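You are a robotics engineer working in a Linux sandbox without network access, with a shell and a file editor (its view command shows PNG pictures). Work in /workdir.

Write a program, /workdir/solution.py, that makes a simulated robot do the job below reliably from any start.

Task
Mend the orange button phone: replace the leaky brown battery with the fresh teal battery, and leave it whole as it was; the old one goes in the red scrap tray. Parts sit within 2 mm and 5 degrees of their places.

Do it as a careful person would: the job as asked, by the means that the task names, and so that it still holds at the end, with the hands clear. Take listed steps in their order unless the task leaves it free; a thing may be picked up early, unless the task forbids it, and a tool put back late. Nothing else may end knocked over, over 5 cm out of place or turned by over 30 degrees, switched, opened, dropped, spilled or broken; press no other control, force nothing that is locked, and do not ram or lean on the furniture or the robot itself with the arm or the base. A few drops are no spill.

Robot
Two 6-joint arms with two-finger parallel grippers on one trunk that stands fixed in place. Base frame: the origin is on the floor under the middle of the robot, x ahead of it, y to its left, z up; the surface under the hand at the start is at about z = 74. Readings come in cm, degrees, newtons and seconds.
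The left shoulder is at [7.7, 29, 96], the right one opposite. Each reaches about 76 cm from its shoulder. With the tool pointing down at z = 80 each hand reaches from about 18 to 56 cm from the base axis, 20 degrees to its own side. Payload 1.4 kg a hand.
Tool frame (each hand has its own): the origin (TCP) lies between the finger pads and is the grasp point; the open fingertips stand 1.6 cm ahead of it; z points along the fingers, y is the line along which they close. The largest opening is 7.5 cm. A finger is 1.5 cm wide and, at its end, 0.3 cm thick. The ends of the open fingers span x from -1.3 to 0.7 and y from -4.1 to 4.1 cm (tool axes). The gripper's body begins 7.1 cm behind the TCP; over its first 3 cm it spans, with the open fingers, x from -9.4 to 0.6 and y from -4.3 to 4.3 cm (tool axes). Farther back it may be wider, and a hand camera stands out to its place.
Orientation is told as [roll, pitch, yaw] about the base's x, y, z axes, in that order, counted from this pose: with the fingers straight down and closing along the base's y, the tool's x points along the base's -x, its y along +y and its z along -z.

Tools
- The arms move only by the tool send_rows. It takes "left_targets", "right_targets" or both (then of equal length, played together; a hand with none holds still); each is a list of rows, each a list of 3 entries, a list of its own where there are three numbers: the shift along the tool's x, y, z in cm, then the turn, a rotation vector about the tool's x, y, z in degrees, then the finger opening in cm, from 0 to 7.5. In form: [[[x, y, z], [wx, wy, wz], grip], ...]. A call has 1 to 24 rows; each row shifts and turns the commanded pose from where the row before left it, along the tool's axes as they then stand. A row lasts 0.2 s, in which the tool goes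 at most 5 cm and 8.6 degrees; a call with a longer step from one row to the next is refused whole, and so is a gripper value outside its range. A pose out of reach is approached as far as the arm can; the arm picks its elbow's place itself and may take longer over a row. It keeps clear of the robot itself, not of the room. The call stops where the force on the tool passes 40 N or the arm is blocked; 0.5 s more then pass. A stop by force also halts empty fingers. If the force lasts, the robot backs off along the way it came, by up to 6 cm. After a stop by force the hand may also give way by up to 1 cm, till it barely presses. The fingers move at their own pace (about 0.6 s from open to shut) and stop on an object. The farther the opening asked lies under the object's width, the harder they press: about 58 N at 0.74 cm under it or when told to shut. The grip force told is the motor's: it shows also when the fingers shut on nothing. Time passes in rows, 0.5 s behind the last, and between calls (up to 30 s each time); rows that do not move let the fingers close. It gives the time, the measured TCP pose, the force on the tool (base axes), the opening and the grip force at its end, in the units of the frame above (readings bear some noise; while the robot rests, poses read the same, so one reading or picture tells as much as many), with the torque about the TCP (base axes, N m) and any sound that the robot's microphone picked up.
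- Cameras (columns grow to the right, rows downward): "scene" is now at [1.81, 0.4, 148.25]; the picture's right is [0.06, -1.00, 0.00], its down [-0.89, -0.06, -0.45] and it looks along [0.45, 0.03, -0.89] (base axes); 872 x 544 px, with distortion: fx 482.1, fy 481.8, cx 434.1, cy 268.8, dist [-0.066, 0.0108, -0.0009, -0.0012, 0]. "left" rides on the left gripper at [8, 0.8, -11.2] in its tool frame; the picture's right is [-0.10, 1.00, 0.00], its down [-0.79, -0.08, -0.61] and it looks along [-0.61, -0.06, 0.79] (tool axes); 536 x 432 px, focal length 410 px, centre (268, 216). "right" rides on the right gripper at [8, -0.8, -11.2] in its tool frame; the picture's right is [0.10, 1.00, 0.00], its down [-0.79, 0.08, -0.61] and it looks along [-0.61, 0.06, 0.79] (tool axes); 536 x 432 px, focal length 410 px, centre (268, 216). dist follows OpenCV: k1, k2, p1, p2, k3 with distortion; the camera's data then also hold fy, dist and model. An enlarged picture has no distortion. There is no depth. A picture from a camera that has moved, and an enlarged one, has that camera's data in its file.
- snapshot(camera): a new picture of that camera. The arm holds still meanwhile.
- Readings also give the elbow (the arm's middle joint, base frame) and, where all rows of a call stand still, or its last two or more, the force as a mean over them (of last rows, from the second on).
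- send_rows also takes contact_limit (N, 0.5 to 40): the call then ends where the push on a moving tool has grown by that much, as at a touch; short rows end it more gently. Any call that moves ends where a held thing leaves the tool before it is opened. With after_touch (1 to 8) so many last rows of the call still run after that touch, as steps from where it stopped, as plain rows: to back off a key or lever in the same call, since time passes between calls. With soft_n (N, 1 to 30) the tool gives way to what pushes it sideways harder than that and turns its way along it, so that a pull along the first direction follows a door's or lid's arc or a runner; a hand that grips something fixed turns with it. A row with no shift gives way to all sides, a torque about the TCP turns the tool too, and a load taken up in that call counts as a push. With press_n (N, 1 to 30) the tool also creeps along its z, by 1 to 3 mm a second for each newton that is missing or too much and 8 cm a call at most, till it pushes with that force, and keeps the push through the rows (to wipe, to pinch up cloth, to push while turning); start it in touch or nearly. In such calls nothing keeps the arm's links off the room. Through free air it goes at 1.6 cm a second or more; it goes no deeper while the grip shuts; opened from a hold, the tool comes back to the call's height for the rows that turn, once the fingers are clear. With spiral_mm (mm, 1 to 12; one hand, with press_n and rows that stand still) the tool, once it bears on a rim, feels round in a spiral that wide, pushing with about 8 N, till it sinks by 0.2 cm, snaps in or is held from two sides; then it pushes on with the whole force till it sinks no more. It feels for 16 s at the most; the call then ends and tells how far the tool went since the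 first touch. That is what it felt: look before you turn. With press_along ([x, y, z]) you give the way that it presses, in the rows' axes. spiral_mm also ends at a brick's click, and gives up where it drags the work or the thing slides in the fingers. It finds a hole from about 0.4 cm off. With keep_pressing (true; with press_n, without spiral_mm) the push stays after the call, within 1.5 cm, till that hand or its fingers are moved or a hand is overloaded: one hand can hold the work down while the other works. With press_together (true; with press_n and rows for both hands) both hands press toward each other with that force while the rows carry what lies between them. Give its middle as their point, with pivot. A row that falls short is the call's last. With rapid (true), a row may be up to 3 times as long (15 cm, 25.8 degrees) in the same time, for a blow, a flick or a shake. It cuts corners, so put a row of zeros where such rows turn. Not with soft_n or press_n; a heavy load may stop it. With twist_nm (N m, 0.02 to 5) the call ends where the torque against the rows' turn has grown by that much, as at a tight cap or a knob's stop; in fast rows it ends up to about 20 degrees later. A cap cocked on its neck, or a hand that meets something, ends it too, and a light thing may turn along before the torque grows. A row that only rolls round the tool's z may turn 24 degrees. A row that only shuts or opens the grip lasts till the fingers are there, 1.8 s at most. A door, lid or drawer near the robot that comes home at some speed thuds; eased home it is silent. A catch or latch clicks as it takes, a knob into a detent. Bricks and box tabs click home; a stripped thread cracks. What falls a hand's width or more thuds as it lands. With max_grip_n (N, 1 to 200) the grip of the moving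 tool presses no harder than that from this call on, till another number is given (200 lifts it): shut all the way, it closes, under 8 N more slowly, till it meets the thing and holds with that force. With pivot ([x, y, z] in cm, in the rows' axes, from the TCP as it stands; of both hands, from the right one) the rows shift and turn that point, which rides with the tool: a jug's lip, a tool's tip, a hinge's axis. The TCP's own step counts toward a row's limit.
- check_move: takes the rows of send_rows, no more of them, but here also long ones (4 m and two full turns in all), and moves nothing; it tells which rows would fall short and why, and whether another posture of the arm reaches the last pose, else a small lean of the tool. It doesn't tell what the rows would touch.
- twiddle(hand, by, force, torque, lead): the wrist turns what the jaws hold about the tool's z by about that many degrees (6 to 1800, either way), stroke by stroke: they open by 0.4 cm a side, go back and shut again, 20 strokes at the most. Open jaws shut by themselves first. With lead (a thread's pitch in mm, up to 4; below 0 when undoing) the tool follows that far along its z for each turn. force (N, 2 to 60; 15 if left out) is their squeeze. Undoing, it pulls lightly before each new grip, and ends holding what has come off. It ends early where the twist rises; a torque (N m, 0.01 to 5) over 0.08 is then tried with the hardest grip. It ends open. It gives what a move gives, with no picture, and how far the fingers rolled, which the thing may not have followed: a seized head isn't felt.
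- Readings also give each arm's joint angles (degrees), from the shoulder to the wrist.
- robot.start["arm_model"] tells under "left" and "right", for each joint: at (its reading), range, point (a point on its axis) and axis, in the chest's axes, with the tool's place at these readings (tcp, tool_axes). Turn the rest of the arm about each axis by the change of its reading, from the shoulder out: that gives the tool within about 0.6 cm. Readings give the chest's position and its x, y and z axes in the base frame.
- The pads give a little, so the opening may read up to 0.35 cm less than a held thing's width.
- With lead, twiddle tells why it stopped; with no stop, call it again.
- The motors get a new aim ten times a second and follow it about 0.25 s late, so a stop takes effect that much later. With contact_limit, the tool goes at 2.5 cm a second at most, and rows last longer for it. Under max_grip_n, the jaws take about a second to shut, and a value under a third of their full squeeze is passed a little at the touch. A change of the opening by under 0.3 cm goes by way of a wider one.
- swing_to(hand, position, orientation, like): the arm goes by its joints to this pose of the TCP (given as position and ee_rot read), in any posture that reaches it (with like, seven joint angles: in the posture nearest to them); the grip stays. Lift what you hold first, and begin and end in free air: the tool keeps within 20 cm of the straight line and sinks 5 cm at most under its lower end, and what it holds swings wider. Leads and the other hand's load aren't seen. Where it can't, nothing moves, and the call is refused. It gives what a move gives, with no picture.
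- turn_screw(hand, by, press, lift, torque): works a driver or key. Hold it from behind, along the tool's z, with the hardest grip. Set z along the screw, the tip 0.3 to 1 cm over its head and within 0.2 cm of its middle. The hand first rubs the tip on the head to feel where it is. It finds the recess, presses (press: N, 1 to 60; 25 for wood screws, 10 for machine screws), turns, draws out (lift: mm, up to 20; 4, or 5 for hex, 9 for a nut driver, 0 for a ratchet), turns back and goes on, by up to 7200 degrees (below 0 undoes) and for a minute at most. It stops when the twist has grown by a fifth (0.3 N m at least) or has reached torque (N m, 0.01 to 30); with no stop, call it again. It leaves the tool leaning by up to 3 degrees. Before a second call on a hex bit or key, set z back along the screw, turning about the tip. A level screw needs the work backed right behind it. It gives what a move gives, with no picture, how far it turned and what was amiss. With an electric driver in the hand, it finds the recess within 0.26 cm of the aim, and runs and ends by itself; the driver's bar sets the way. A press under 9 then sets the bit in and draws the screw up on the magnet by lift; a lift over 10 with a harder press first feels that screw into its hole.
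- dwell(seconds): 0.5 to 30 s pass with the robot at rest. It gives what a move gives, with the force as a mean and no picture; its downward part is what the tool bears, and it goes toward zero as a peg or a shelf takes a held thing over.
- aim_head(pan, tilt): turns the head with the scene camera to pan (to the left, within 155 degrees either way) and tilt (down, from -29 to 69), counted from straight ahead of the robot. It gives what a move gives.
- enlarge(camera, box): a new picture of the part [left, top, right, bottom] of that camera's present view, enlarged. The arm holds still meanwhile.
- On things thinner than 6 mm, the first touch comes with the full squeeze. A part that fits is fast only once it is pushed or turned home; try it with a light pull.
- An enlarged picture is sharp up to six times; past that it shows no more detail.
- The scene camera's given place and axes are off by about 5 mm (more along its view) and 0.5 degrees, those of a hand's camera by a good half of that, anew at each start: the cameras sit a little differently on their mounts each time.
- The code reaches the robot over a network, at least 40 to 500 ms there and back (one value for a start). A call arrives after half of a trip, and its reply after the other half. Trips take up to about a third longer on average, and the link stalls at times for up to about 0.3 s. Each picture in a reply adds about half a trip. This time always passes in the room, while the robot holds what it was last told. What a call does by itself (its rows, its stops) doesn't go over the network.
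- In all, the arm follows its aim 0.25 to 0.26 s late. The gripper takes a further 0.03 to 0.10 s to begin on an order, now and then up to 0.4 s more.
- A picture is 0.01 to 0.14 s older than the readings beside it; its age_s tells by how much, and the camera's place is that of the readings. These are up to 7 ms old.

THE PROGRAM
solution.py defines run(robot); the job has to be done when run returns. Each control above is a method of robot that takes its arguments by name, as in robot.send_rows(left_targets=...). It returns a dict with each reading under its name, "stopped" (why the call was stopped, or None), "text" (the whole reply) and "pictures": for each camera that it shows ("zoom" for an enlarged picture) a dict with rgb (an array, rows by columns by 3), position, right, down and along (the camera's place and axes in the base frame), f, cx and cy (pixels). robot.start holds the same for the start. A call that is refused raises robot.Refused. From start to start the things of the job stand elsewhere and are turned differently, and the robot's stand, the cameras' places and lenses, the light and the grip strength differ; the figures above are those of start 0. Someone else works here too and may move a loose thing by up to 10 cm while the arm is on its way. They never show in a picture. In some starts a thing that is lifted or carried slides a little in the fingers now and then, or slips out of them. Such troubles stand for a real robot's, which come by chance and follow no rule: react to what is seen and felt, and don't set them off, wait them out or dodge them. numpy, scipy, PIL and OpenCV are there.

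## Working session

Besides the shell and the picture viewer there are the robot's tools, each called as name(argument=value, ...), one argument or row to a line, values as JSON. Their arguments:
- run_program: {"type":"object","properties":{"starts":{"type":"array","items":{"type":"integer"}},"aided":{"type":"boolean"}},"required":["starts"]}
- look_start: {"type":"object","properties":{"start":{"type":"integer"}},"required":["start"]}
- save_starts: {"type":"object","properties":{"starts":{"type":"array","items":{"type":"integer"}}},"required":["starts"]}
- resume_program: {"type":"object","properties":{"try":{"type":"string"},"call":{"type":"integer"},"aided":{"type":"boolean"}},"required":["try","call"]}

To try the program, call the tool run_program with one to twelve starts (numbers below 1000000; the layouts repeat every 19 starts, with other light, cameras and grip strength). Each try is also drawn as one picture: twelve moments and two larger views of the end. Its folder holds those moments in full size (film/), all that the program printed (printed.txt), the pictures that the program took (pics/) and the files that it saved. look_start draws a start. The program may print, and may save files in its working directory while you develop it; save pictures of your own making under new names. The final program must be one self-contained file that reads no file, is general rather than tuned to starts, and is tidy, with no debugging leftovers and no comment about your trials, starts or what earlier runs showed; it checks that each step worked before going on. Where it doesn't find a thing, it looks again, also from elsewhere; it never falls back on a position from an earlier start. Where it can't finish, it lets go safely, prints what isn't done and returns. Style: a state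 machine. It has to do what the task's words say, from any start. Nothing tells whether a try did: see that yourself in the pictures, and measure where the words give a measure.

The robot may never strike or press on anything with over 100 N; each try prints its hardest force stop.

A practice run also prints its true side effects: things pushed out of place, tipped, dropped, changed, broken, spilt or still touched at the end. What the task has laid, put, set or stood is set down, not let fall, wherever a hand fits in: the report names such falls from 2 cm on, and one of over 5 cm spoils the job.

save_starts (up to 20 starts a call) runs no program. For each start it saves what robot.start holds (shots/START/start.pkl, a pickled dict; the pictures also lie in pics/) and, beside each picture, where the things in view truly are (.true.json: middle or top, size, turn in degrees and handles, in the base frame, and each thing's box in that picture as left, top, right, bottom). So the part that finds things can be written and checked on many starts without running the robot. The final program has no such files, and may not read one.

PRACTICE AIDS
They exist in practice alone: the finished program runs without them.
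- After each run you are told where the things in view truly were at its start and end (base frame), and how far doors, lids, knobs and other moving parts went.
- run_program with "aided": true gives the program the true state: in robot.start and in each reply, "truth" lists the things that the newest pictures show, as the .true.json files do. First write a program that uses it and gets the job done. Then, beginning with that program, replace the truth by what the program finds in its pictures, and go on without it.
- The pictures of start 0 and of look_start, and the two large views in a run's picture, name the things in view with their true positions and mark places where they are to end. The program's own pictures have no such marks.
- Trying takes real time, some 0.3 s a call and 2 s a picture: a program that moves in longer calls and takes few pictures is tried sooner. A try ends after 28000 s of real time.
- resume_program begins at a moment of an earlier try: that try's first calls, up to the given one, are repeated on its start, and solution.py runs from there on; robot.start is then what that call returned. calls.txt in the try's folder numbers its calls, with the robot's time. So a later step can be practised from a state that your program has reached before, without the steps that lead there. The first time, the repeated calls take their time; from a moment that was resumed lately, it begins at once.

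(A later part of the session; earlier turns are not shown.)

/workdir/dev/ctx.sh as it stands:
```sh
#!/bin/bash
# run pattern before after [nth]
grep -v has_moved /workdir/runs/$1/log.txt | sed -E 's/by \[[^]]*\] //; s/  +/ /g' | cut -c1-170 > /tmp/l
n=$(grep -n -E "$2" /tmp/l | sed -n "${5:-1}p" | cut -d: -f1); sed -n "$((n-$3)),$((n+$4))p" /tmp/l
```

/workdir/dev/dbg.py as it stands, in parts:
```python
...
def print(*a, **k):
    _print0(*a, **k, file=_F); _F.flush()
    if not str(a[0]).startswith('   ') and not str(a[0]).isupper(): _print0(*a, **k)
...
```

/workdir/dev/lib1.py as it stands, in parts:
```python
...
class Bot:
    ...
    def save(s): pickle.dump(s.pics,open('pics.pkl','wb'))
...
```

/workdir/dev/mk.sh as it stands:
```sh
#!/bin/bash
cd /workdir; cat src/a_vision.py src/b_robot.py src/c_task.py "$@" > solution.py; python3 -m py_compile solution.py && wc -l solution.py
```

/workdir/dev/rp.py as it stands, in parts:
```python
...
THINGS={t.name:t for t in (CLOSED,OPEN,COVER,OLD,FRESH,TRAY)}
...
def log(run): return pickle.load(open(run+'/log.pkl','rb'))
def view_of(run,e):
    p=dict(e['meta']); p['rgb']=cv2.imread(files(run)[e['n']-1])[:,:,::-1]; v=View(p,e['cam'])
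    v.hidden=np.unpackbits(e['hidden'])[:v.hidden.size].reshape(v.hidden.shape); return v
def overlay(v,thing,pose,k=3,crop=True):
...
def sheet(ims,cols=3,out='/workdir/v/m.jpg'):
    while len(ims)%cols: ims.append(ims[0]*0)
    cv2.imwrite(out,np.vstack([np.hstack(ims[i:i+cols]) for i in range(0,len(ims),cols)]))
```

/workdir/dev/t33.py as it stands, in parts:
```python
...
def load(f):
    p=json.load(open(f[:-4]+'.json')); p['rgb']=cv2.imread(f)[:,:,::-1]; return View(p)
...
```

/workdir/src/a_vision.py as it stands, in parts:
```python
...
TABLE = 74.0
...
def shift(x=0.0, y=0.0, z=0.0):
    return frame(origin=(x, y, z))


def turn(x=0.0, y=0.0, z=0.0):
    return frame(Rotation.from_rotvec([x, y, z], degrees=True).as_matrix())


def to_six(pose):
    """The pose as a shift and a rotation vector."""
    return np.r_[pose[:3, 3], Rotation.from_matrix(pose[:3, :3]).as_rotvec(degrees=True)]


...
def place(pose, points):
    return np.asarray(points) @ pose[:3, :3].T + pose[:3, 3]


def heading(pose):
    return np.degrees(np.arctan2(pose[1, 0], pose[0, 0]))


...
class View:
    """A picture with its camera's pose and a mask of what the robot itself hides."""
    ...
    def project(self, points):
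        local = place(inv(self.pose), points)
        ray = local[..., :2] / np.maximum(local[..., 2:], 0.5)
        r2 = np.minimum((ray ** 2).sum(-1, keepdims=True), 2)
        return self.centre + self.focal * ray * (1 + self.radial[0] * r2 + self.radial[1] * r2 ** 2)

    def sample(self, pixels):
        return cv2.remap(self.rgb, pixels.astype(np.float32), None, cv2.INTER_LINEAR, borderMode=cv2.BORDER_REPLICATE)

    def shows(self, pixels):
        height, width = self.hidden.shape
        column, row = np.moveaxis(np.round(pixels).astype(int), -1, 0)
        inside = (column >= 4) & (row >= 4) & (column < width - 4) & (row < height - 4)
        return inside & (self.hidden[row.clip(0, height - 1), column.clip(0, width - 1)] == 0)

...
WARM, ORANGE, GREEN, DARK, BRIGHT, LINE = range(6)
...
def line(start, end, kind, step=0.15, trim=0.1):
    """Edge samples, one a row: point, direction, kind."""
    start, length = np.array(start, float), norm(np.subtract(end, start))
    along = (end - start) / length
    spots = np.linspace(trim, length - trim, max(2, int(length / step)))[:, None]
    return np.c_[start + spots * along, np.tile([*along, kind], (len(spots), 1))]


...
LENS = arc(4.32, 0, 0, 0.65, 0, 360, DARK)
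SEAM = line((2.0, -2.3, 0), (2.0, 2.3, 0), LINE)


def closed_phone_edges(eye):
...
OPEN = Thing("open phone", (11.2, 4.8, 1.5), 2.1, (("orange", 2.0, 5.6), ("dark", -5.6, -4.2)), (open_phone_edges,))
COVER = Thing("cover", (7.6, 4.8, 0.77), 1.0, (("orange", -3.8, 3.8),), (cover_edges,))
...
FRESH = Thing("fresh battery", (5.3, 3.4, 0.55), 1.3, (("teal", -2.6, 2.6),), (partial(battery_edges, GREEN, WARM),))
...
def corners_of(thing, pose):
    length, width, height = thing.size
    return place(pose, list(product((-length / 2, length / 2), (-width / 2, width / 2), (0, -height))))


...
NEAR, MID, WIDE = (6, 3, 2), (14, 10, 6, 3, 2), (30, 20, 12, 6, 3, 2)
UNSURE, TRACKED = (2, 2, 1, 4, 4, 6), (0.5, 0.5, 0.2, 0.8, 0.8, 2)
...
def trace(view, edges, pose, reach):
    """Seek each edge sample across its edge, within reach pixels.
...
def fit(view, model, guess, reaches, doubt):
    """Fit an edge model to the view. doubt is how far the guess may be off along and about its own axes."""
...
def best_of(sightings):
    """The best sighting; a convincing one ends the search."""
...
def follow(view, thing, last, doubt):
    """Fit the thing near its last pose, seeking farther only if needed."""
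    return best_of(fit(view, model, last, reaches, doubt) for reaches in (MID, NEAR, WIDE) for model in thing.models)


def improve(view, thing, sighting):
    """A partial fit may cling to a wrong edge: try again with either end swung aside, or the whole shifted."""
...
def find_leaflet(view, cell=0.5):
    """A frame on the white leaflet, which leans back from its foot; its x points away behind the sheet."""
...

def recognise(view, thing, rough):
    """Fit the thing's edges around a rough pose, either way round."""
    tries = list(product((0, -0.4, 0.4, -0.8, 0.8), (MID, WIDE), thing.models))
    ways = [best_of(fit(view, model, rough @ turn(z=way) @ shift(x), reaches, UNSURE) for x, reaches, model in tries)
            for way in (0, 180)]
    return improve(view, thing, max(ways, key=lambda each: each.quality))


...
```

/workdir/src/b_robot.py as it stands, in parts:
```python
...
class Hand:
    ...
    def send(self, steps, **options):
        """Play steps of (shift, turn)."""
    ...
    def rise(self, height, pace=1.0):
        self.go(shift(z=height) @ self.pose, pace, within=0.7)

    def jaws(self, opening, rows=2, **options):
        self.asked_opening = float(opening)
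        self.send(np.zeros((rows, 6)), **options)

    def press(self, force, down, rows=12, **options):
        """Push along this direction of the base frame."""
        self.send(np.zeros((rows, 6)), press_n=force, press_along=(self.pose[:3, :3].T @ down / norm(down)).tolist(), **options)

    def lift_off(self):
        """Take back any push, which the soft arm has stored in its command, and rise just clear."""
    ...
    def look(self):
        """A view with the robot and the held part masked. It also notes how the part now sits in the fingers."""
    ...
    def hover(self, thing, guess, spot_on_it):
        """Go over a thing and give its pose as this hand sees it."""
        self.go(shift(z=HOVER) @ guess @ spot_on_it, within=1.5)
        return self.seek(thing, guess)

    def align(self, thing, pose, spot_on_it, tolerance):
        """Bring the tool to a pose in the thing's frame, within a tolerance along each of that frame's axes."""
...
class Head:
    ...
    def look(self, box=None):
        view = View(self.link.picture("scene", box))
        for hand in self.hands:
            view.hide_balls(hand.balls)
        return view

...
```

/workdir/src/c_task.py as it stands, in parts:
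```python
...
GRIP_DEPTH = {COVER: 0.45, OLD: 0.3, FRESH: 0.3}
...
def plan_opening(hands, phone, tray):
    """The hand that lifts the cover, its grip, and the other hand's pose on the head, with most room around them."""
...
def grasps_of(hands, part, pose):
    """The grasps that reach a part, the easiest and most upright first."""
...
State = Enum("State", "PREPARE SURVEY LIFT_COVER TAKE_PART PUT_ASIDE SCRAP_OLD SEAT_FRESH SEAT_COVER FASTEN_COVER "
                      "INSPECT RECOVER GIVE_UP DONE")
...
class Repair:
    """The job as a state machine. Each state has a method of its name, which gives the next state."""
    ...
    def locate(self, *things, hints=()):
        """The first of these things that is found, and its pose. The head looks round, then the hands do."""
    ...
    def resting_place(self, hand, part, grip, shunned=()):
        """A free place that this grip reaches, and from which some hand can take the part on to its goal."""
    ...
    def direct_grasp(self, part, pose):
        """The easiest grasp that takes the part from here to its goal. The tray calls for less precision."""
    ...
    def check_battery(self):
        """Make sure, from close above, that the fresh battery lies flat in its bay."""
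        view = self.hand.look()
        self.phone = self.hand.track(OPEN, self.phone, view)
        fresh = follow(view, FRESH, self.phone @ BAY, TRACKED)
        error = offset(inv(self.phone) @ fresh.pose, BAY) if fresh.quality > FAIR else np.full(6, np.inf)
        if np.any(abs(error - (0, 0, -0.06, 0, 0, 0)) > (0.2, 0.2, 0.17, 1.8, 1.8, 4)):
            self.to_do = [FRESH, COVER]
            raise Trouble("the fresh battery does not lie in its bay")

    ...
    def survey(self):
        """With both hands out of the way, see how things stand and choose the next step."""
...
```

```bash
cd /workdir; cat dev/t25.py; cat dev/rp.py; cat dev/t39.py
```

```text
exec(open('/workdir/dev/rp.py').read())
ims=[]
for a in sys.argv[1:]:
    r,n,*k=a.split(':'); run=glob.glob('/workdir/runs/'+r)[0]
    es=[e for e in log(run) if e['n']==int(n)]
    if not es: ims.append(cv2.resize(cv2.imread(files(run)[int(n)-1]),(500,500))); continue
    e=es[int(k[0]) if k else 0]; v=view_of(run,e); im=overlay(v,THINGS[e['thing']],e['pose'])
    cv2.putText(im,'%s %s q%.2f'%(a,e['thing'],e['q']),(4,14),0,.5,(0,255,255),1); ims.append(im)
sheet(ims,3)
"""replay helpers"""
import json,sys,glob,pickle,os
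exec(open('/workdir/src/a_vision.py').read()+open('/workdir/src/b_robot.py').read()+open('/workdir/src/c_task.py').read())
np.set_printoptions(precision=2,suppress=True,linewidth=200)
THINGS={t.name:t for t in (CLOSED,OPEN,COVER,OLD,FRESH,TRAY)}
def files(run): return sorted((f for f in glob.glob(run+'/pics/*.png') if not os.path.basename(f).startswith('000')),key=lambda f:int(os.path.basename(f).split('_')[0]))
def log(run): return pickle.load(open(run+'/log.pkl','rb'))
def view_of(run,e):
    p=dict(e['meta']); p['rgb']=cv2.imread(files(run)[e['n']-1])[:,:,::-1]; v=View(p,e['cam'])
    v.hidden=np.unpackbits(e['hidden'])[:v.hidden.size].reshape(v.hidden.shape); return v
def overlay(v,thing,pose,k=3,crop=True):
    im=cv2.resize(np.ascontiguousarray((v.rgb*np.where(v.hidden,.6,1)[...,None])[:,:,::-1].astype('u1')),None,fx=k,fy=k,interpolation=cv2.INTER_CUBIC)
    edges=thing.models[0](place(inv(pose),v.pose[:3,3])); found,normals,seen,met=trace(v,edges,pose,2)
    px=v.project(place(pose,edges[:,:3])); ok=met&(abs(((px-found)*normals).sum(1))<1)
    for p,s,o in zip(px,seen,ok): cv2.circle(im,tuple(int(x) for x in (p+.5)*k),1,(0,255,0) if o else (0,0,255) if s else (128,128,128),-1)
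    if crop:
        c=(px.min(0)+px.max(0))/2*k; r=max((px.max(0)-px.min(0)).max()/2*k+25,60)
        im=cv2.getRectSubPix(im,(int(2*r),int(2*r)),tuple(map(float,c))); im=cv2.resize(im,(500,500))
    return im
def sheet(ims,cols=3,out='/workdir/v/m.jpg'):
    while len(ims)%cols: ims.append(ims[0]*0)
    cv2.imwrite(out,np.vstack([np.hstack(ims[i:i+cols]) for i in range(0,len(ims),cols)]))
exec(open('/workdir/dev/rp.py').read())
rng=np.random.default_rng(0); imp=improve; res={}
class H: name='x'
for run in sorted(glob.glob('runs/03[01]_*')):
    L=log(run); seen=set()
    for e in L:
        if e['kind']!='follow' or e['doubt']!=UNSURE or e['q']<.9 or e['n'] in seen: continue
        seen.add(e['n']); v=view_of(run,e); th=THINGS[e['thing']]
        if rng.random()<.5 and th is not OPEN: continue
        g=shift(*(e['pose'][:3,3]+rng.normal(0,1,3)*[1.2,1.2,.5]))@turn(z=heading(e['pose'])+rng.normal(0,3))
        o=[]
        for improve in (lambda v,t,s:s, imp):
            try: p=Hand.seek(H,th,g,v); d=abs(offset(p,e['pose'])); o.append(0 if d[:3].max()<.25 and d[3:].max()<2 else 1)
            except Trouble: o.append(2)
        if o[1]: print(run,e['n'],th.name,o,d)
        res.setdefault(th.name,[]).append(o)
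for k,r in res.items(): r=np.array(r); print(k,len(r),'wrong',(r==1).sum(0),'none',(r==2).sum(0))
```

```bash
cd /workdir; cat > dev/t43.py <<'E'
exec(open('/workdir/dev/rp.py').read())
ims=[]
for a in sys.argv[1:]:
    r,n=a.split(':'); run='/workdir/runs/'+r
    e=[e for e in log(run) if e['n']==int(n)][-1]; v=view_of(run,e); th=THINGS[e['thing']]
    px=v.project(corners_of(th,e['pose'])); c=(px.min(0)+px.max(0))/2; r=max((px.max(0)-px.min(0)).max()/2+10,30)
    ims.append(cv2.resize(cv2.getRectSubPix(np.ascontiguousarray(v.rgb[:,:,::-1]).astype('u1'),(int(2*r),int(2*r)),tuple(map(float,c))),(500,500),interpolation=cv2.INTER_CUBIC))
    ims.append(overlay(v,th,e['pose']))
sheet(ims,4 if len(ims)>2 else 2)
E
python3 dev/t43.py 034_start105:69 034_start105:62
```

```text
(no output)
```

View /workdir/v/m.jpg

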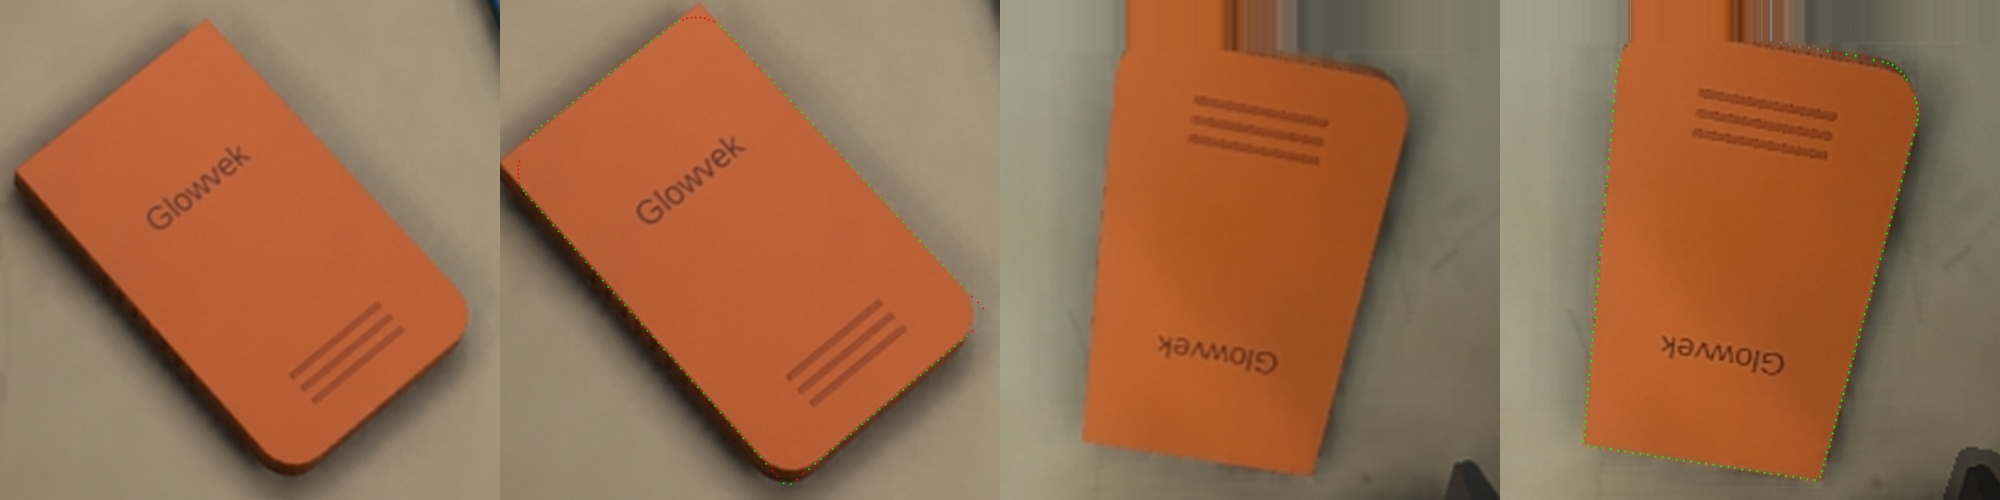

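```bash
cd /workdir; cat > dev/t44.py <<'E'
exec(open('/workdir/dev/rp.py').read())
run='runs/034_start105'; e=[e for e in log(run) if e['n']==69][-1]; v=view_of(run,e); rough=e['guess']; print(to_six(rough))
ims=[]
for way in (0,180):
    S=[fit(v,cover_edges,rough@turn(z=way)@shift(x),r,UNSURE) for x in (0,-.4,.4,-.8,.8) for r in (MID,WIDE)]
    print([round(s.quality,2) for s in S]); b=max(S,key=lambda s:s.quality); print(to_six(b.pose)); ims.append(overlay(v,COVER,b.pose))
    b=improve(v,COVER,b); print(b.quality,to_six(b.pose));ims.append(overlay(v,COVER,b.pose))
sheet(ims,4)
E
python3 dev/t44.py
```

```text
[28.   -7.75 75.    0.    0.   40.  ]
[np.float64(0.77), np.float64(0.76), np.float64(0.7), np.float64(0.78), np.float64(0.68), np.float64(0.74), np.float64(0.34), np.float64(0.77), np.float64(0.64), np.float64(0.83)]
[28.87 -8.17 72.79  5.17 -0.55 40.07]
0.9767441860465116 [28.98 -8.24 72.57  7.6  -0.74 40.41]
[np.float64(0.87), np.float64(0.86), np.float64(0.87), np.float64(0.87), np.float64(0.86), np.float64(0.87), np.float64(0.86), np.float64(0.87), np.float64(0.51), np.float64(0.87)]
[  28.93   -8.22   72.71    0.51    9.6  -139.44]
0.8662790697674418 [  28.93   -8.22   72.71    0.51    9.6  -139.44]
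```

View /workdir/v/m.jpg

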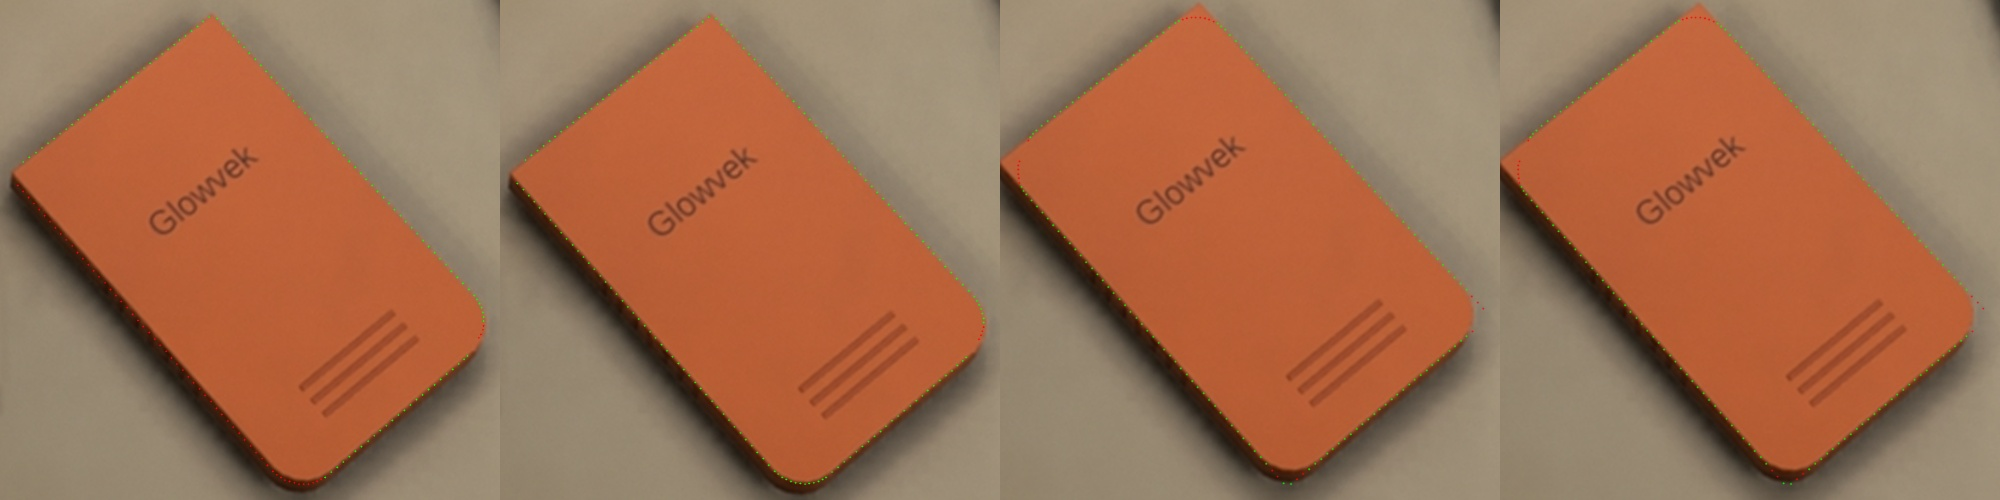

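```bash
cd /workdir; dev/ctx.sh 034_start43 "does not see" 8 8; echo; dev/ctx.sh 034_start107 "does not lie" 26 3; echo;  dev/ctx.sh 034_start106 "left the fingers" 8 22
```

```text
 #32 share red 0.99
 L t124 move<lower<set_down n3 -> [49.74, 27.24, 79.51] [-0.4, -25.1, 0.0] F [-0.6, 1.0, -0.6] w 2.13 stopped in row 3 (left hand): the held thing left the tool; 
 TRUE leaky brown battery [49.6, 27.3, 74.7] -1.0 0 [74.4, 74.9]
 L t125 jaws<release<set_down n4 -> [49.73, 27.28, 79.49] [-0.5, -25.1, 0.1] F [0.0, 0.4, -0.8] w 5.85 
 L t127 move<go<rise n6 -> [49.86, 27.2, 84.54] [-0.5, -25.2, 0.2] F [0.1, -0.8, -0.2] w 5.85 
 #33 follow old battery q0.11 [49.91 27.2 77.85 -0.46 -2.07 -0.08] track<scrap_old<step
 #33 follow old battery q0.20 [50.39 27.32 78. -0.34 -3.5 0.14] seek<track<scrap_old
 #33 spot old battery []
 trouble: the left hand does not see the old battery
RECOVER
SURVEY
 L t130 move<go<park n9 -> [23.92, 33.84, 97.11] [-0.2, -0.4, 20.2] F [-0.3, -0.6, -0.5] w 5.85 
 #34 spot scrap tray [(0.63, array([49.75, 27.5 , 25. ]))]
 #34 holds_old True
 #35 spot closed phone [(0.68, array([35.5, 10.5, 20. ]))]
 #36 recognise closed phone q0.48 [ 34.58 10.08 75.43 6.01 2.24 -160.55] find<locate<survey
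 #35 spot open phone [(0.64, array([42. , -4.25, 20. ]))]

 TRUE fresh teal battery [31.0, -10.2, 75.6] 27.0 0 [75.3, 75.8]
 R t200 move<go<rise n4 -> [30.82, -8.18, 80.14] [-0.3, -2.6, 24.1] F [0.2, -0.1, -1.6] w 5.8 
 #60 follow open phone q0.86 [32.42 -8.68 76.41 -0.69 -1.89 24.77] track<check_battery<seat_fresh
 #60 follow fresh battery q0.97 [31.18 -9.33 76.04 -0.53 -2.11 25.23] check_battery<seat_fresh<step
 ERR [ 0.03 -0.06 -0.11 0.11 -0.25 0.45] check_battery<seat_fresh<step
SURVEY
 R t201 move<go<rise n3 -> [30.77, -8.21, 82.44] [-0.3, -2.5, 24.3] F [-0.3, -0.7, -0.7] w 5.8 
 R t204 move<go<park n9 -> [23.94, -33.97, 96.82] [0.0, -0.1, -20.0] F [2.1, 0.4, -0.1] w 5.8 
 #61 spot scrap tray [(0.79, array([33.25, 13. , -5. ]))]
 #62 spot closed phone [(0.77, array([ 55.5 , -26.75, -15. ])), (0.66, array([ 34.25, -28. , 25. ])), (0.59, array([ 56.25, -4.75, -30. ])), (0.48, array([ 51., -25., -20
 #63 recognise closed phone q0.42 [ 56.2 -26.96 74.46 -10.87 -7.69 -17.37] find<locate<survey
 #64 recognise closed phone q0.49 [ 34.32 -29.19 74.45 0.74 3.21 -153.91] find<locate<survey
 #65 recognise closed phone q0.42 [ 56.66 -4.9 77.04 -7.26 -0.06 -30.99] find<locate<survey
 #66 recognise closed phone q0.23 [ 51.87 -25.32 76.07 0.79 1.28 161.77] find<locate<survey
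 #62 spot open phone [(0.74, array([32.5 , -8.25, 25. ]))]
 #67 recognise open phone q0.99 [32.94 -8.4 75.25 0.76 0.21 27.15] find<locate<survey
 #67 share orange 0.86
TAKE_PART
 #68 spot cover [(0.97, array([ 35.5, -28. , 25. ])), (0.73, array([ 58.25, -27.75, -15. ])), (0.72, array([ 53.25, -26.25, -10. ])), (0.58, array([ 55.5, -4. , -25. ]))]
 #69 recognise cover q0.99 [ 36.36 -28.67 73.68 0.57 -0. 25.58] find<locate<take_part
 #69 share orange 0.99
 R t222 move<go<hover n12 -> [30.92, -9.28, 82.54] [0.2, 0.0, 26.9] F [-1.7, -2.5, 0.0] w 7.3 
 #70 follow open phone q0.92 [32.38 -8.77 76.44 -0.63 -1.21 25.36] seek<hover<take_part
 #71 follow open phone q0.93 [32.28 -8.8 76.65 -1.22 -0.16 25.06] track<check_battery<take_part
 #71 follow fresh battery q0.92 [31.1 -9.42 76.19 -1.22 -0.25 25.57] check_battery<take_part<step
 ERR [ 0.11 -0.05 -0.24 -0.02 -0.09 0.51] check_battery<take_part<step
 trouble: the fresh battery does not lie in its bay
RECOVER
SURVEY
 R t226 move<go<park n9 -> [24.57, -33.78, 96.99] [-0.2, 0.2, -19.5] F [2.2, -0.5, 0.4] w 7.3 

 TRUE orange button phone [41.7, -8.3, 75.3] -24.0 0 [74.6, 76.1]
 TRUE leaky brown battery [40.4, -7.7, 77.4] -24.0 1 [77.1, 77.7]
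 L t134 move<go<carry n2 -> [40.52, -8.6, 80.12] [1.1, -26.5, -26.7] F [1.8, -3.5, -0.9] w 3.3 
 TRUE leaky brown battery [40.4, -8.0, 78.0] -24.0 0 [77.7, 78.2]
 TRUE leaky brown battery [40.4, -8.1, 78.0] -24.0 0 [77.7, 78.3]
 #32 follow old battery q0.97 [ 40.61 -8.61 78.7 0.24 -1.4 -26.29] look<carry<carry
 L t136 move<go<carry n18 -> [40.64, -5.07, 80.55] [0.6, -26.7, -22.9] F [-3.0, 3.3, -0.3] w 2.14 stopped in row 5 (left hand): the held thing left the tool; 
 TRUE leaky brown battery [40.3, -5.8, 76.0] -21.0 5 [75.5, 76.5]
 trouble: the old battery left the fingers
RECOVER
 L t137 jaws<recover<step n3 -> [40.66, -5.25, 80.65] [0.4, -27.0, -22.9] F [0.2, -0.5, 0.3] w 2.63 
SURVEY
 L t138 move<go<rise n2 -> [40.59, -5.11, 81.9] [0.7, -26.4, -23.0] F [-0.5, 0.7, -1.9] w 2.63 
 L t141 move<go<park n13 -> [23.89, 33.66, 96.85] [-0.1, 0.3, 19.4] F [-0.8, -0.5, -0.9] w 2.63 
 #33 spot scrap tray [(0.75, array([41.5, 17.5, 10. ]))]
 #33 holds_old False
 #34 spot closed phone [(0.79, array([ 63.5, -20.5, -10. ])), (0.68, array([ 31.25, -21.5 , -55. ])), (0.6, array([ 65. , 0.75, -30. ]))]
 #35 recognise closed phone q0.37 [ 63.87 -20.64 75.91 -6.91 -0.22 -10.85] find<locate<survey
 #36 recognise closed phone q0.50 [ 31.97 -21.81 73.9 -6.12 5.57 124.95] find<locate<survey
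 #37 recognise closed phone q0.38 [ 64.8 0.74 76.62 -5.23 0.88 -28.08] find<locate<survey
 #34 spot open phone [(0.74, array([ 41.75, -7.75, -25. ]))]
 #38 recognise open phone q0.85 [ 41.99 -7.74 76.39 0.16 -0.62 -23.62] find<locate<survey
 #38 share orange 0.90
TAKE_PART
 #39 spot old battery [(0.68, array([ 40.75, -5.25, -25. ])), (0.58, array([65. , 14.5, 10. ])), (0.54, array([47.25, 40.25, 20. ])), (0.52, array([ 68.25, 15.75, -90. ])
 #40 recognise old battery q0.39 [ 41.29 -7.35 76.14 0.54 -0.62 -25.2 ] find<locate<take_part
 #41 recognise old battery q1.00 [ 40.96 -5.31 75.81 1.18 3.62 -20.6 ] find<locate<take_part
 #41 share brown 0.85
 L t165 move<go<hover n19 -> [41.07, -4.91, 81.9] [-0.2, -24.9, -20.4] F [-1.7, 1.7, -0.1] w 5.91 
 #42 follow old battery q0.29 [ 41.84 -6.19 75.08 1.3 1.15 -20.9 ] seek<hover<take_part
 #42 spot old battery [(0.78, array([ 41.24, -6.84, -25. ]))]
```

```bash
cd /workdir; python3 dev/t43.py 034_start107:70; python3 - <<'E'
exec(open('/workdir/dev/rp.py').read())
run='runs/034_start107'; ims=[]
for n in (60,70,71):
    e=[e for e in log(run) if e['n']==n][0]; v=view_of(run,e); ims.append(cv2.resize(overlay(v,OPEN,e['pose'],k=4),(660,660)))
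sheet(ims,3)
E
grep -h "ERR.*check_battery" runs/03[0134]_*/log.txt | sed -E 's/.*\[(.*)\].*/\1/' | python3 -c "
import sys,numpy as np
np.set_printoptions(precision=2,suppress=True)
a=np.array([list(map(float,l.split())) for l in sys.stdin]); print(len(a),a.mean(0),a.std(0),a.min(0),a.max(0),sep='\n')"
```

```text
74
[ 0.   -0.02 -0.06  0.01 -0.13  0.02]
[0.04 0.04 0.05 0.08 0.09 0.28]
[-0.11 -0.16 -0.24 -0.29 -0.31 -0.59]
[0.11 0.05 0.06 0.18 0.12 1.24]
```

View /workdir/v/m.jpg

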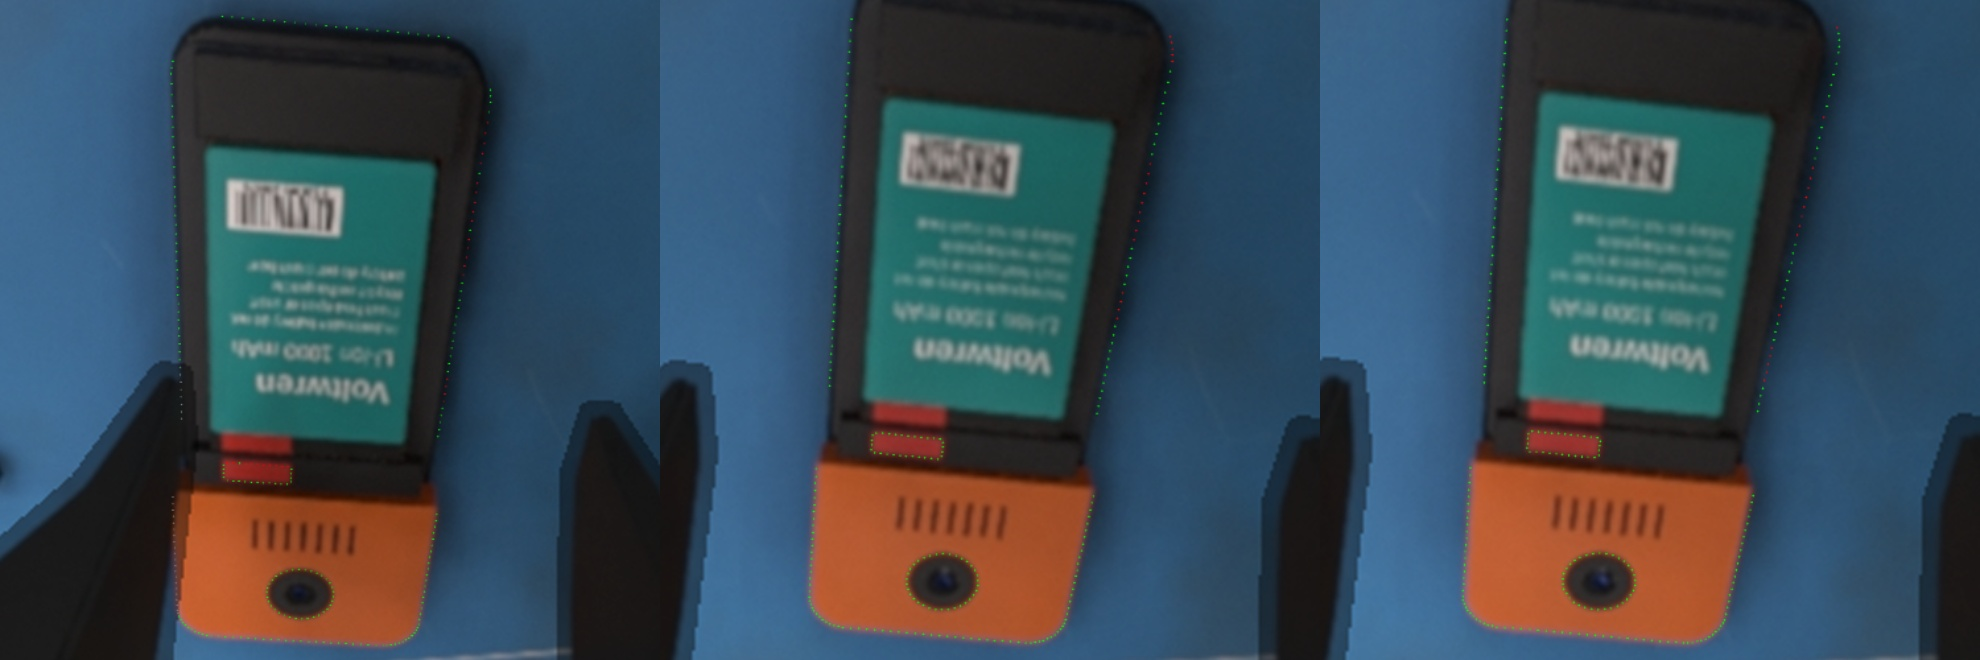

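```bash
cd /workdir; python3 - <<'E'
import sys; sys.path.insert(0,'dev'); from ed import Ed
with Ed('src/a_vision.py') as e:
    e.rep('''    return improve(view, thing, max(ways, key=lambda each: each.quality))''','''    return max((improve(view, thing, way) for way in ways), key=lambda each: each.quality)''')
with Ed('src/c_task.py') as e:
    e.rep('''abs(error - (0, 0, -0.06, 0, 0, 0)) > (0.2, 0.2, 0.17, 1.8, 1.8, 4)''','''abs(error - (0, 0, -0.15, 0, 0, 0)) > (0.25, 0.25, 0.3, 1.8, 1.8, 4)''')
E
cat > dev/t45.py <<'E'
exec(open('/workdir/dev/rp.py').read())
rng=np.random.default_rng(0); P=[]
for run in sorted(glob.glob('runs/03[0134]_*')):
    for e in log(run):
        if e['thing']!='cover' or e['q']<.85: continue
        head=e['kind']=='recognise' and e['meta']['f']>1000
        if not(head or e['doubt']==UNSURE): continue
        v=view_of(run,e)
        rough=e['guess'] if head else shift(*(e['pose'][:3,3]+rng.normal(0,.3,3)))@turn(z=heading(e['pose'])+rng.normal(0,2))
        tries=list(product((0,-0.4,0.4,-0.8,0.8),(MID,WIDE)))
        W=[improve(v,COVER,best_of(fit(v,cover_edges,rough@turn(z=way)@shift(x),r,UNSURE) for x,r in tries)) for way in (0,180)]
        print('H' if head else 'h','%.2f/%.2f'%(W[0].quality,W[1].quality),end='  ')
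        if not head and W[0].quality>.97:
            x,y=np.meshgrid(np.arange(-3.8,3.8,.02),np.arange(-2.4,2.4,.02),indexing='ij'); px=v.project(place(e['pose'],np.stack([x,y,0*x],-1)))
            im=v.sample(px).sum(-1); P.append(np.where(v.shows(px),im/np.median(im),np.nan))
M=np.nanmedian(P,0); np.save('v/cover_top.npy',M); cv2.imwrite('v/m.jpg',cv2.resize(np.nan_to_num(M*170).clip(0,255).astype('u1'),None,fx=2,fy=2))
print(); p=M[:,90:150].mean(1); print([(round(-3.8+.02*i,2),round(float(p[i]),2)) for i in range(25,90,2)])
E
python3 dev/t45.py 2>&1 | grep -v Warn
```

```text
H 0.95/0.87  h 1.00/0.87  H 0.95/0.83  h 0.97/0.86  H 0.98/0.84  h 0.96/0.87  H 0.91/0.86  H 0.99/0.85  H 0.99/0.85  h 1.00/0.93  H 0.99/0.84  h 1.00/0.90  H 1.00/0.85  h 1.00/0.91  H 0.97/0.83  h 0.96/0.86  H 0.95/0.86  h 0.97/0.87  H 0.95/0.83  h 0.98/0.85  H 0.94/0.80  h 1.00/0.90  H 0.92/0.86  H 0.99/0.86  h 0.98/0.87  H 0.99/0.86  h 0.94/0.88  H 1.00/0.84  h 1.00/0.88  H 0.97/0.83  h 1.00/0.87  H 1.00/0.85  h 0.99/0.87  H 0.99/0.86  h 1.00/0.90  H 0.98/0.83  h 1.00/0.90  H 0.99/0.84  h 1.00/0.90  H 0.95/0.83  h 0.98/0.85  H 0.93/0.78  h 1.00/0.91  H 0.94/0.86  H 0.98/0.83  h 0.98/0.87  H 0.99/0.85  h 1.00/0.91  H 0.98/0.84  h 0.99/0.87  H 0.96/0.87  h 1.00/0.87  H 0.99/0.83  h 0.99/0.87  H 1.00/0.84  h 0.98/0.86  H 0.95/0.84  h 0.97/0.85  H 0.94/0.83  h 0.94/0.86  H 0.95/0.85  H 0.94/0.87  h 0.99/0.87  H 0.98/0.87  H 0.98/0.87  H 0.98/0.87  H 0.98/0.87  H 0.98/0.87  H 0.98/0.87  H 0.95/0.85  h 0.95/0.87  H 0.99/0.84  H 0.99/0.84  H 1.00/0.85  h 1.00/0.90  H 0.98/0.84  h 0.98/0.85  H 0.95/0.83  h 1.00/0.91  H 0.99/0.84  
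[(-3.3, 1.02), (-3.26, 1.0), (-3.22, 0.99), (-3.18, 1.0), (-3.14, 0.99), (-3.1, 0.93), (-3.06, 0.83), (-3.02, 0.84), (-2.98, 0.87), (-2.94, 0.99), (-2.9, 1.0), (-2.86, 0.99), (-2.82, 0.97), (-2.78, 0.87), (-2.74, 0.82), (-2.7, 0.84), (-2.66, 0.9), (-2.62, 0.99), (-2.58, 0.99), (-2.54, 0.97), (-2.5, 0.92), (-2.46, 0.83), (-2.42, 0.82), (-2.38, 0.83), (-2.34, 0.95), (-2.3, 0.98), (-2.26, 0.97), (-2.22, 0.98), (-2.18, 0.98), (-2.14, 0.98), (-2.1, 0.98), (-2.06, 0.98), (-2.02, 0.98)]
```

```bash
cd /workdir; cat > dev/t46.py <<'E'
exec(open('/workdir/dev/rp.py').read())
old=cover_edges
G=np.vstack([line((x,-1,0),(x,1,0),LINE,0.3) for x in (-3.04,-2.73,-2.42)])
def new(eye): return np.vstack([old(eye),G])
C2=COVER._replace(models=(new,))
rng=np.random.default_rng(0); D={}; out=[]
for run in sorted(glob.glob('runs/03[0134]_*')):
    for e in log(run):
        if e['thing']!='cover' or e['q']<.75: continue
        head=e['kind']=='recognise' and e['meta']['f']>1000
        v=view_of(run,e)
        if e['kind']=='follow' and rng.random()<.4:
            s=follow(v,C2,e['guess'],e['doubt']); D.setdefault(e['doubt'],[]).append([*to_six(inv(e['pose'])@s.pose),s.quality-e['q']])
        if not(head or e['doubt']==UNSURE): continue
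        rough=e['guess'] if head else shift(*(e['pose'][:3,3]+rng.normal(0,.3,3)))@turn(z=heading(e['pose'])+rng.normal(0,2))
        tries=list(product((0,-0.4,0.4,-0.8,0.8),(MID,WIDE)))
        W=[improve(v,C2,best_of(fit(v,new,rough@turn(z=way)@shift(x),r,UNSURE) for x,r in tries)) for way in (0,180)]
        out.append((head,W[0].quality,W[1].quality))
out=np.array(out)
for h in (0,1): o=out[out[:,0]==h]; print(h,len(o),'right',np.percentile(o[:,1],[0,10,50]),'wrong',np.percentile(o[:,2],[50,90,100]),'margin',np.percentile(o[:,1]-o[:,2],[0,10,50]))
for k,d in D.items(): d=np.array(d); print(k,len(d),'\n',d.mean(0),d.std(0),abs(d).max(0))
E
python3 dev/t46.py 2>&1 | grep -v Warn
```

```text
0 34 right [0.78 0.93 0.98] wrong [0.78 0.79 0.8 ] margin [0.04 0.14 0.2 ]
1 47 right [0.86 0.87 0.97] wrong [0.77 0.78 0.79] margin [0.09 0.11 0.19]
(0.2, 0.1, 0.15, 0.7, 1.5, 0.7) 194 
 [ 0.   -0.    0.   -0.    0.11 -0.    0.  ] [0.   0.   0.   0.01 0.1  0.01 0.02] [0.01 0.   0.01 0.07 0.33 0.05 0.12]
(2, 2, 1, 4, 4, 6) 12 
 [-0.03  0.    0.    0.02 -0.45 -0.02 -0.02] [0.06 0.   0.01 0.05 0.87 0.03 0.04] [0.21 0.   0.02 0.09 2.28 0.08 0.15]
(0.5, 0.5, 0.2, 0.8, 0.8, 2) 47 
 [ 0.   -0.    0.    0.    0.06  0.   -0.01] [0.   0.   0.   0.01 0.06 0.   0.03] [0.01 0.   0.01 0.05 0.16 0.01 0.1 ]
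```

```bash
cd /workdir; python3 - <<'E'
import sys; sys.path.insert(0,'dev'); from ed import Ed
with Ed('src/a_vision.py') as e:
    e.rep('''    return max((improve(view, thing, way) for way in ways), key=lambda each: each.quality)''','''    return max((improve(view, thing, way) for way in ways), key=partial(likeness, view, thing))''')
    e.rep('''def recognise(view, thing, rough):''','''def likeness(view, thing, sighting):
    """The cover's outline is much the same both ways round, so the ribs at its lower end count as well."""
    return sighting.quality + (0.2 * trace(view, RIBS, sighting.pose, 6)[3].mean() if thing is COVER else 0)


def recognise(view, thing, rough):''')
    e.rep('''SEAM = line((2.0, -2.3, 0), (2.0, 2.3, 0), LINE)
''','''SEAM = line((2.0, -2.3, 0), (2.0, 2.3, 0), LINE)
RIBS = np.vstack([line((x, -1, 0), (x, 1, 0), DARK) for x in (-2.98, -2.67, -2.36)])
''')
E
sed -i 's/^        print(.H. if head.*/        out.append((head,*[likeness(v,COVER,w) for w in W],*[likeness(v,COVER,w)-w.quality for w in W]))/; s/P=\[\]/P=[]; out=[]/; /if not head and W/,$d' dev/t45.py; cat >> dev/t45.py <<'E'
out=np.array(out)
for h in (0,1): o=out[out[:,0]==h]; print(h,len(o),'margin',np.percentile(o[:,1]-o[:,2],[0,10,50]),'bonus',np.percentile(o[:,3],[0,10,50]),np.percentile(o[:,4],[50,90,100]))
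E
python3 dev/t45.py
```

```text
0 33 margin [0.07 0.13 0.3 ] bonus [0.   0.03 0.2 ] [0. 0. 0.]
1 47 margin [0.25 0.29 0.33] bonus [0.2 0.2 0.2] [0. 0. 0.]
```

```bash
cd /workdir; cat > dev/t47.py <<'E'
exec(open('/workdir/dev/rp.py').read())
fs=sorted(glob.glob('runs/02[34]_start*/survey.pkl'),key=lambda f:int(f.split('start')[1].split('/')[0])%19)
class R: pass
for f in fs:
    d=pickle.load(open(f,'rb')); v=View(d['view'][0]); v.hidden=d['view'][1]
    r=R(); r.start=d['start']; J=Repair(r); J.phone=d['closed phone']; J.tray=d['scrap tray']; J.overview=v
    L=find_leaflet(v)
    for h in J.hands: h.arm.leaflet=L
    lifter,grip,touch=plan_opening(J.hands,J.phone,J.tray); rest=J.resting_place(lifter,COVER,grip)
    o=[int(f.split('start')[1].split('/')[0])%19,'leaf %.0f'%L[0,3]]
    for part,pose in ((FRESH,d['fresh battery']),(COVER,rest)):
        s=''
        for rad in (5,10):
            for a in range(0,360,45):
                p=shift(rad*np.cos(np.radians(a)),rad*np.sin(np.radians(a)))@pose; p[2,3]=TABLE+part.size[2]
                g=grasps_of(J.hands,part,p); s+='x' if not g else '.' if J.direct_grasp(part,p).ease else 'a'
            s+=' '
        o+=[part.name[:5],to_six(pose)[[0,1,5]].round(),s]
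    print(*o)
E
python3 dev/t47.py
```

```text
0 leaf 58 fresh [ 38. -13. -31.] ........ ........  cover [ 46.   9. -34.] x....... xx.....x 
1 leaf 61 fresh [ 38. -17. -26.] ........ ........  cover [ 42.   7. -37.] ........ ........ 
2 leaf 69 fresh [ 46. -14.  -8.] ........ ........  cover [ 42.  11. -23.] ........ ........ 
3 leaf 54 fresh [ 39. -18.  18.] ........ ........  cover [ 41. -29.  15.] ........ ........ 
4 leaf 60 fresh [ 38. -20. -28.] ........ ........  cover [ 44.   4. -46.] ........ ........ 
5 leaf 65 fresh [ 47. -12.  32.] ........ ........  cover [36.  8. 20.] ........ ........ 
6 leaf 66 fresh [ 50. -21.   9.] ........ ........  cover [28. -3. 50.] ........ ...xxx.. 
7 leaf 64 fresh [ 46. -14. -23.] ........ ........  cover [ 36. -21. -40.] ........ ....a... 
8 leaf 56 fresh [ 30. -30. -34.] ........ ...xxx..  cover [ 37.  -6. -38.] ........ ........ 
9 leaf 58 fresh [45. -8. 16.] ........ ........  cover [41. 15. 36.] ........ ........ 
10 leaf 68 fresh [ 48. -25.  15.] ........ ........  cover [31. -6. 39.] ........ ....x... 
11 leaf 57 fresh [ 41. -17. -15.] ........ ........  cover [ 27.   8. -55.] ...aa... ...xxx.. 
12 leaf 51 fresh [ 37. -16.  37.] ........ x.......  cover [ 35. -31.  24.] ........ ........ 
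13 leaf 58 fresh [45. -2.  3.] ........ x.......  cover [38. 20. 44.] ........ ........ 
14 leaf 52 fresh [ 38. -26.  -8.] ........ ........  cover [37. -3.  6.] ........ ........ 
15 leaf 56 fresh [ 40. -16. -14.] ........ ........  cover [ 43.   7. -15.] ........ x....... 
16 leaf 65 fresh [ 41. -17. -17.] ........ ........  cover [ 25.   3. -61.] ....x... ...xxx.. 
17 leaf 58 fresh [ 39. -14. -32.] ........ ........  cover [ 26. -19. -54.] ....x... ...xxx.. 
18 leaf 60 fresh [ 42. -25. -17.] ........ ........  cover [46. -2. -6.] ........ .a...... 
```

```bash
cd /workdir; ls dev/e*.py | tr '\n' ' '; cat > dev/e40.py <<'E'

def _drag(J, part, force, way):
    _, pose = J.locate(part); ease, hand, grip = grasps_of(J.hands, part, pose)[0]; J.hand = hand
    hand.asked_opening = 5; pose = hand.hover(part, pose, grip); hand.jaws(0, 3, max_grip_n=20)
    touch = shift(z=0.3 + GRIP_DEPTH[part]) @ grip
    pose = hand.align(part, pose, touch, (0.3, 0.3, 0.3))
    print(' before', part.name, force, _TRUTH[[k for k in _TRUTH if part.name.split()[0] in k and 'phone' not in k][0]])
    hand.press(force, -pose[:3, 2], 6)
    step = hand.pose[:3, :3].T @ pose[:3, :3] @ np.array(way) / 10
    hand.send([np.r_[step, 0, 0, 0]] * 10 + [np.zeros(6)] * 2, press_n=force, press_along=(hand.pose[:3, :3].T @ -pose[:3, 2]).tolist())
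    hand.lift_off(); hand.rise(3); hand.look()
    print(' after', _TRUTH[[k for k in _TRUTH if part.name.split()[0] in k and 'phone' not in k][0]])
def _run0(robot):
    J, state = Repair(robot), State.PREPARE
    while state is not State.TAKE_PART: print(state.name); state = J.step(state)
    for part, force, way in ((COVER, 2, (0, 3, 0)), (COVER, 5, (0, -3, 0)), (COVER, 3, (3, 0, 0)), (FRESH, 3, (-4, 0, 0)), (FRESH, 2, (0, -3, 0)), (FRESH, 5, (0, 3, 0))):
        try: _drag(J, part, force, way)
        except Trouble as t: print(' T', t)
E
dev/mk.sh dev/dbg.py dev/e40.py
```

```text
dev/e1.py dev/e12.py dev/e13.py dev/e14.py dev/e15.py dev/e16.py dev/e17.py dev/e18.py dev/e19.py dev/e2.py dev/e20.py dev/e21.py dev/e3.py dev/e4.py dev/e5.py dev/e6.py dev/e7.py dev/e8.py dev/e9.py dev/ed.py 1343 solution.py
```

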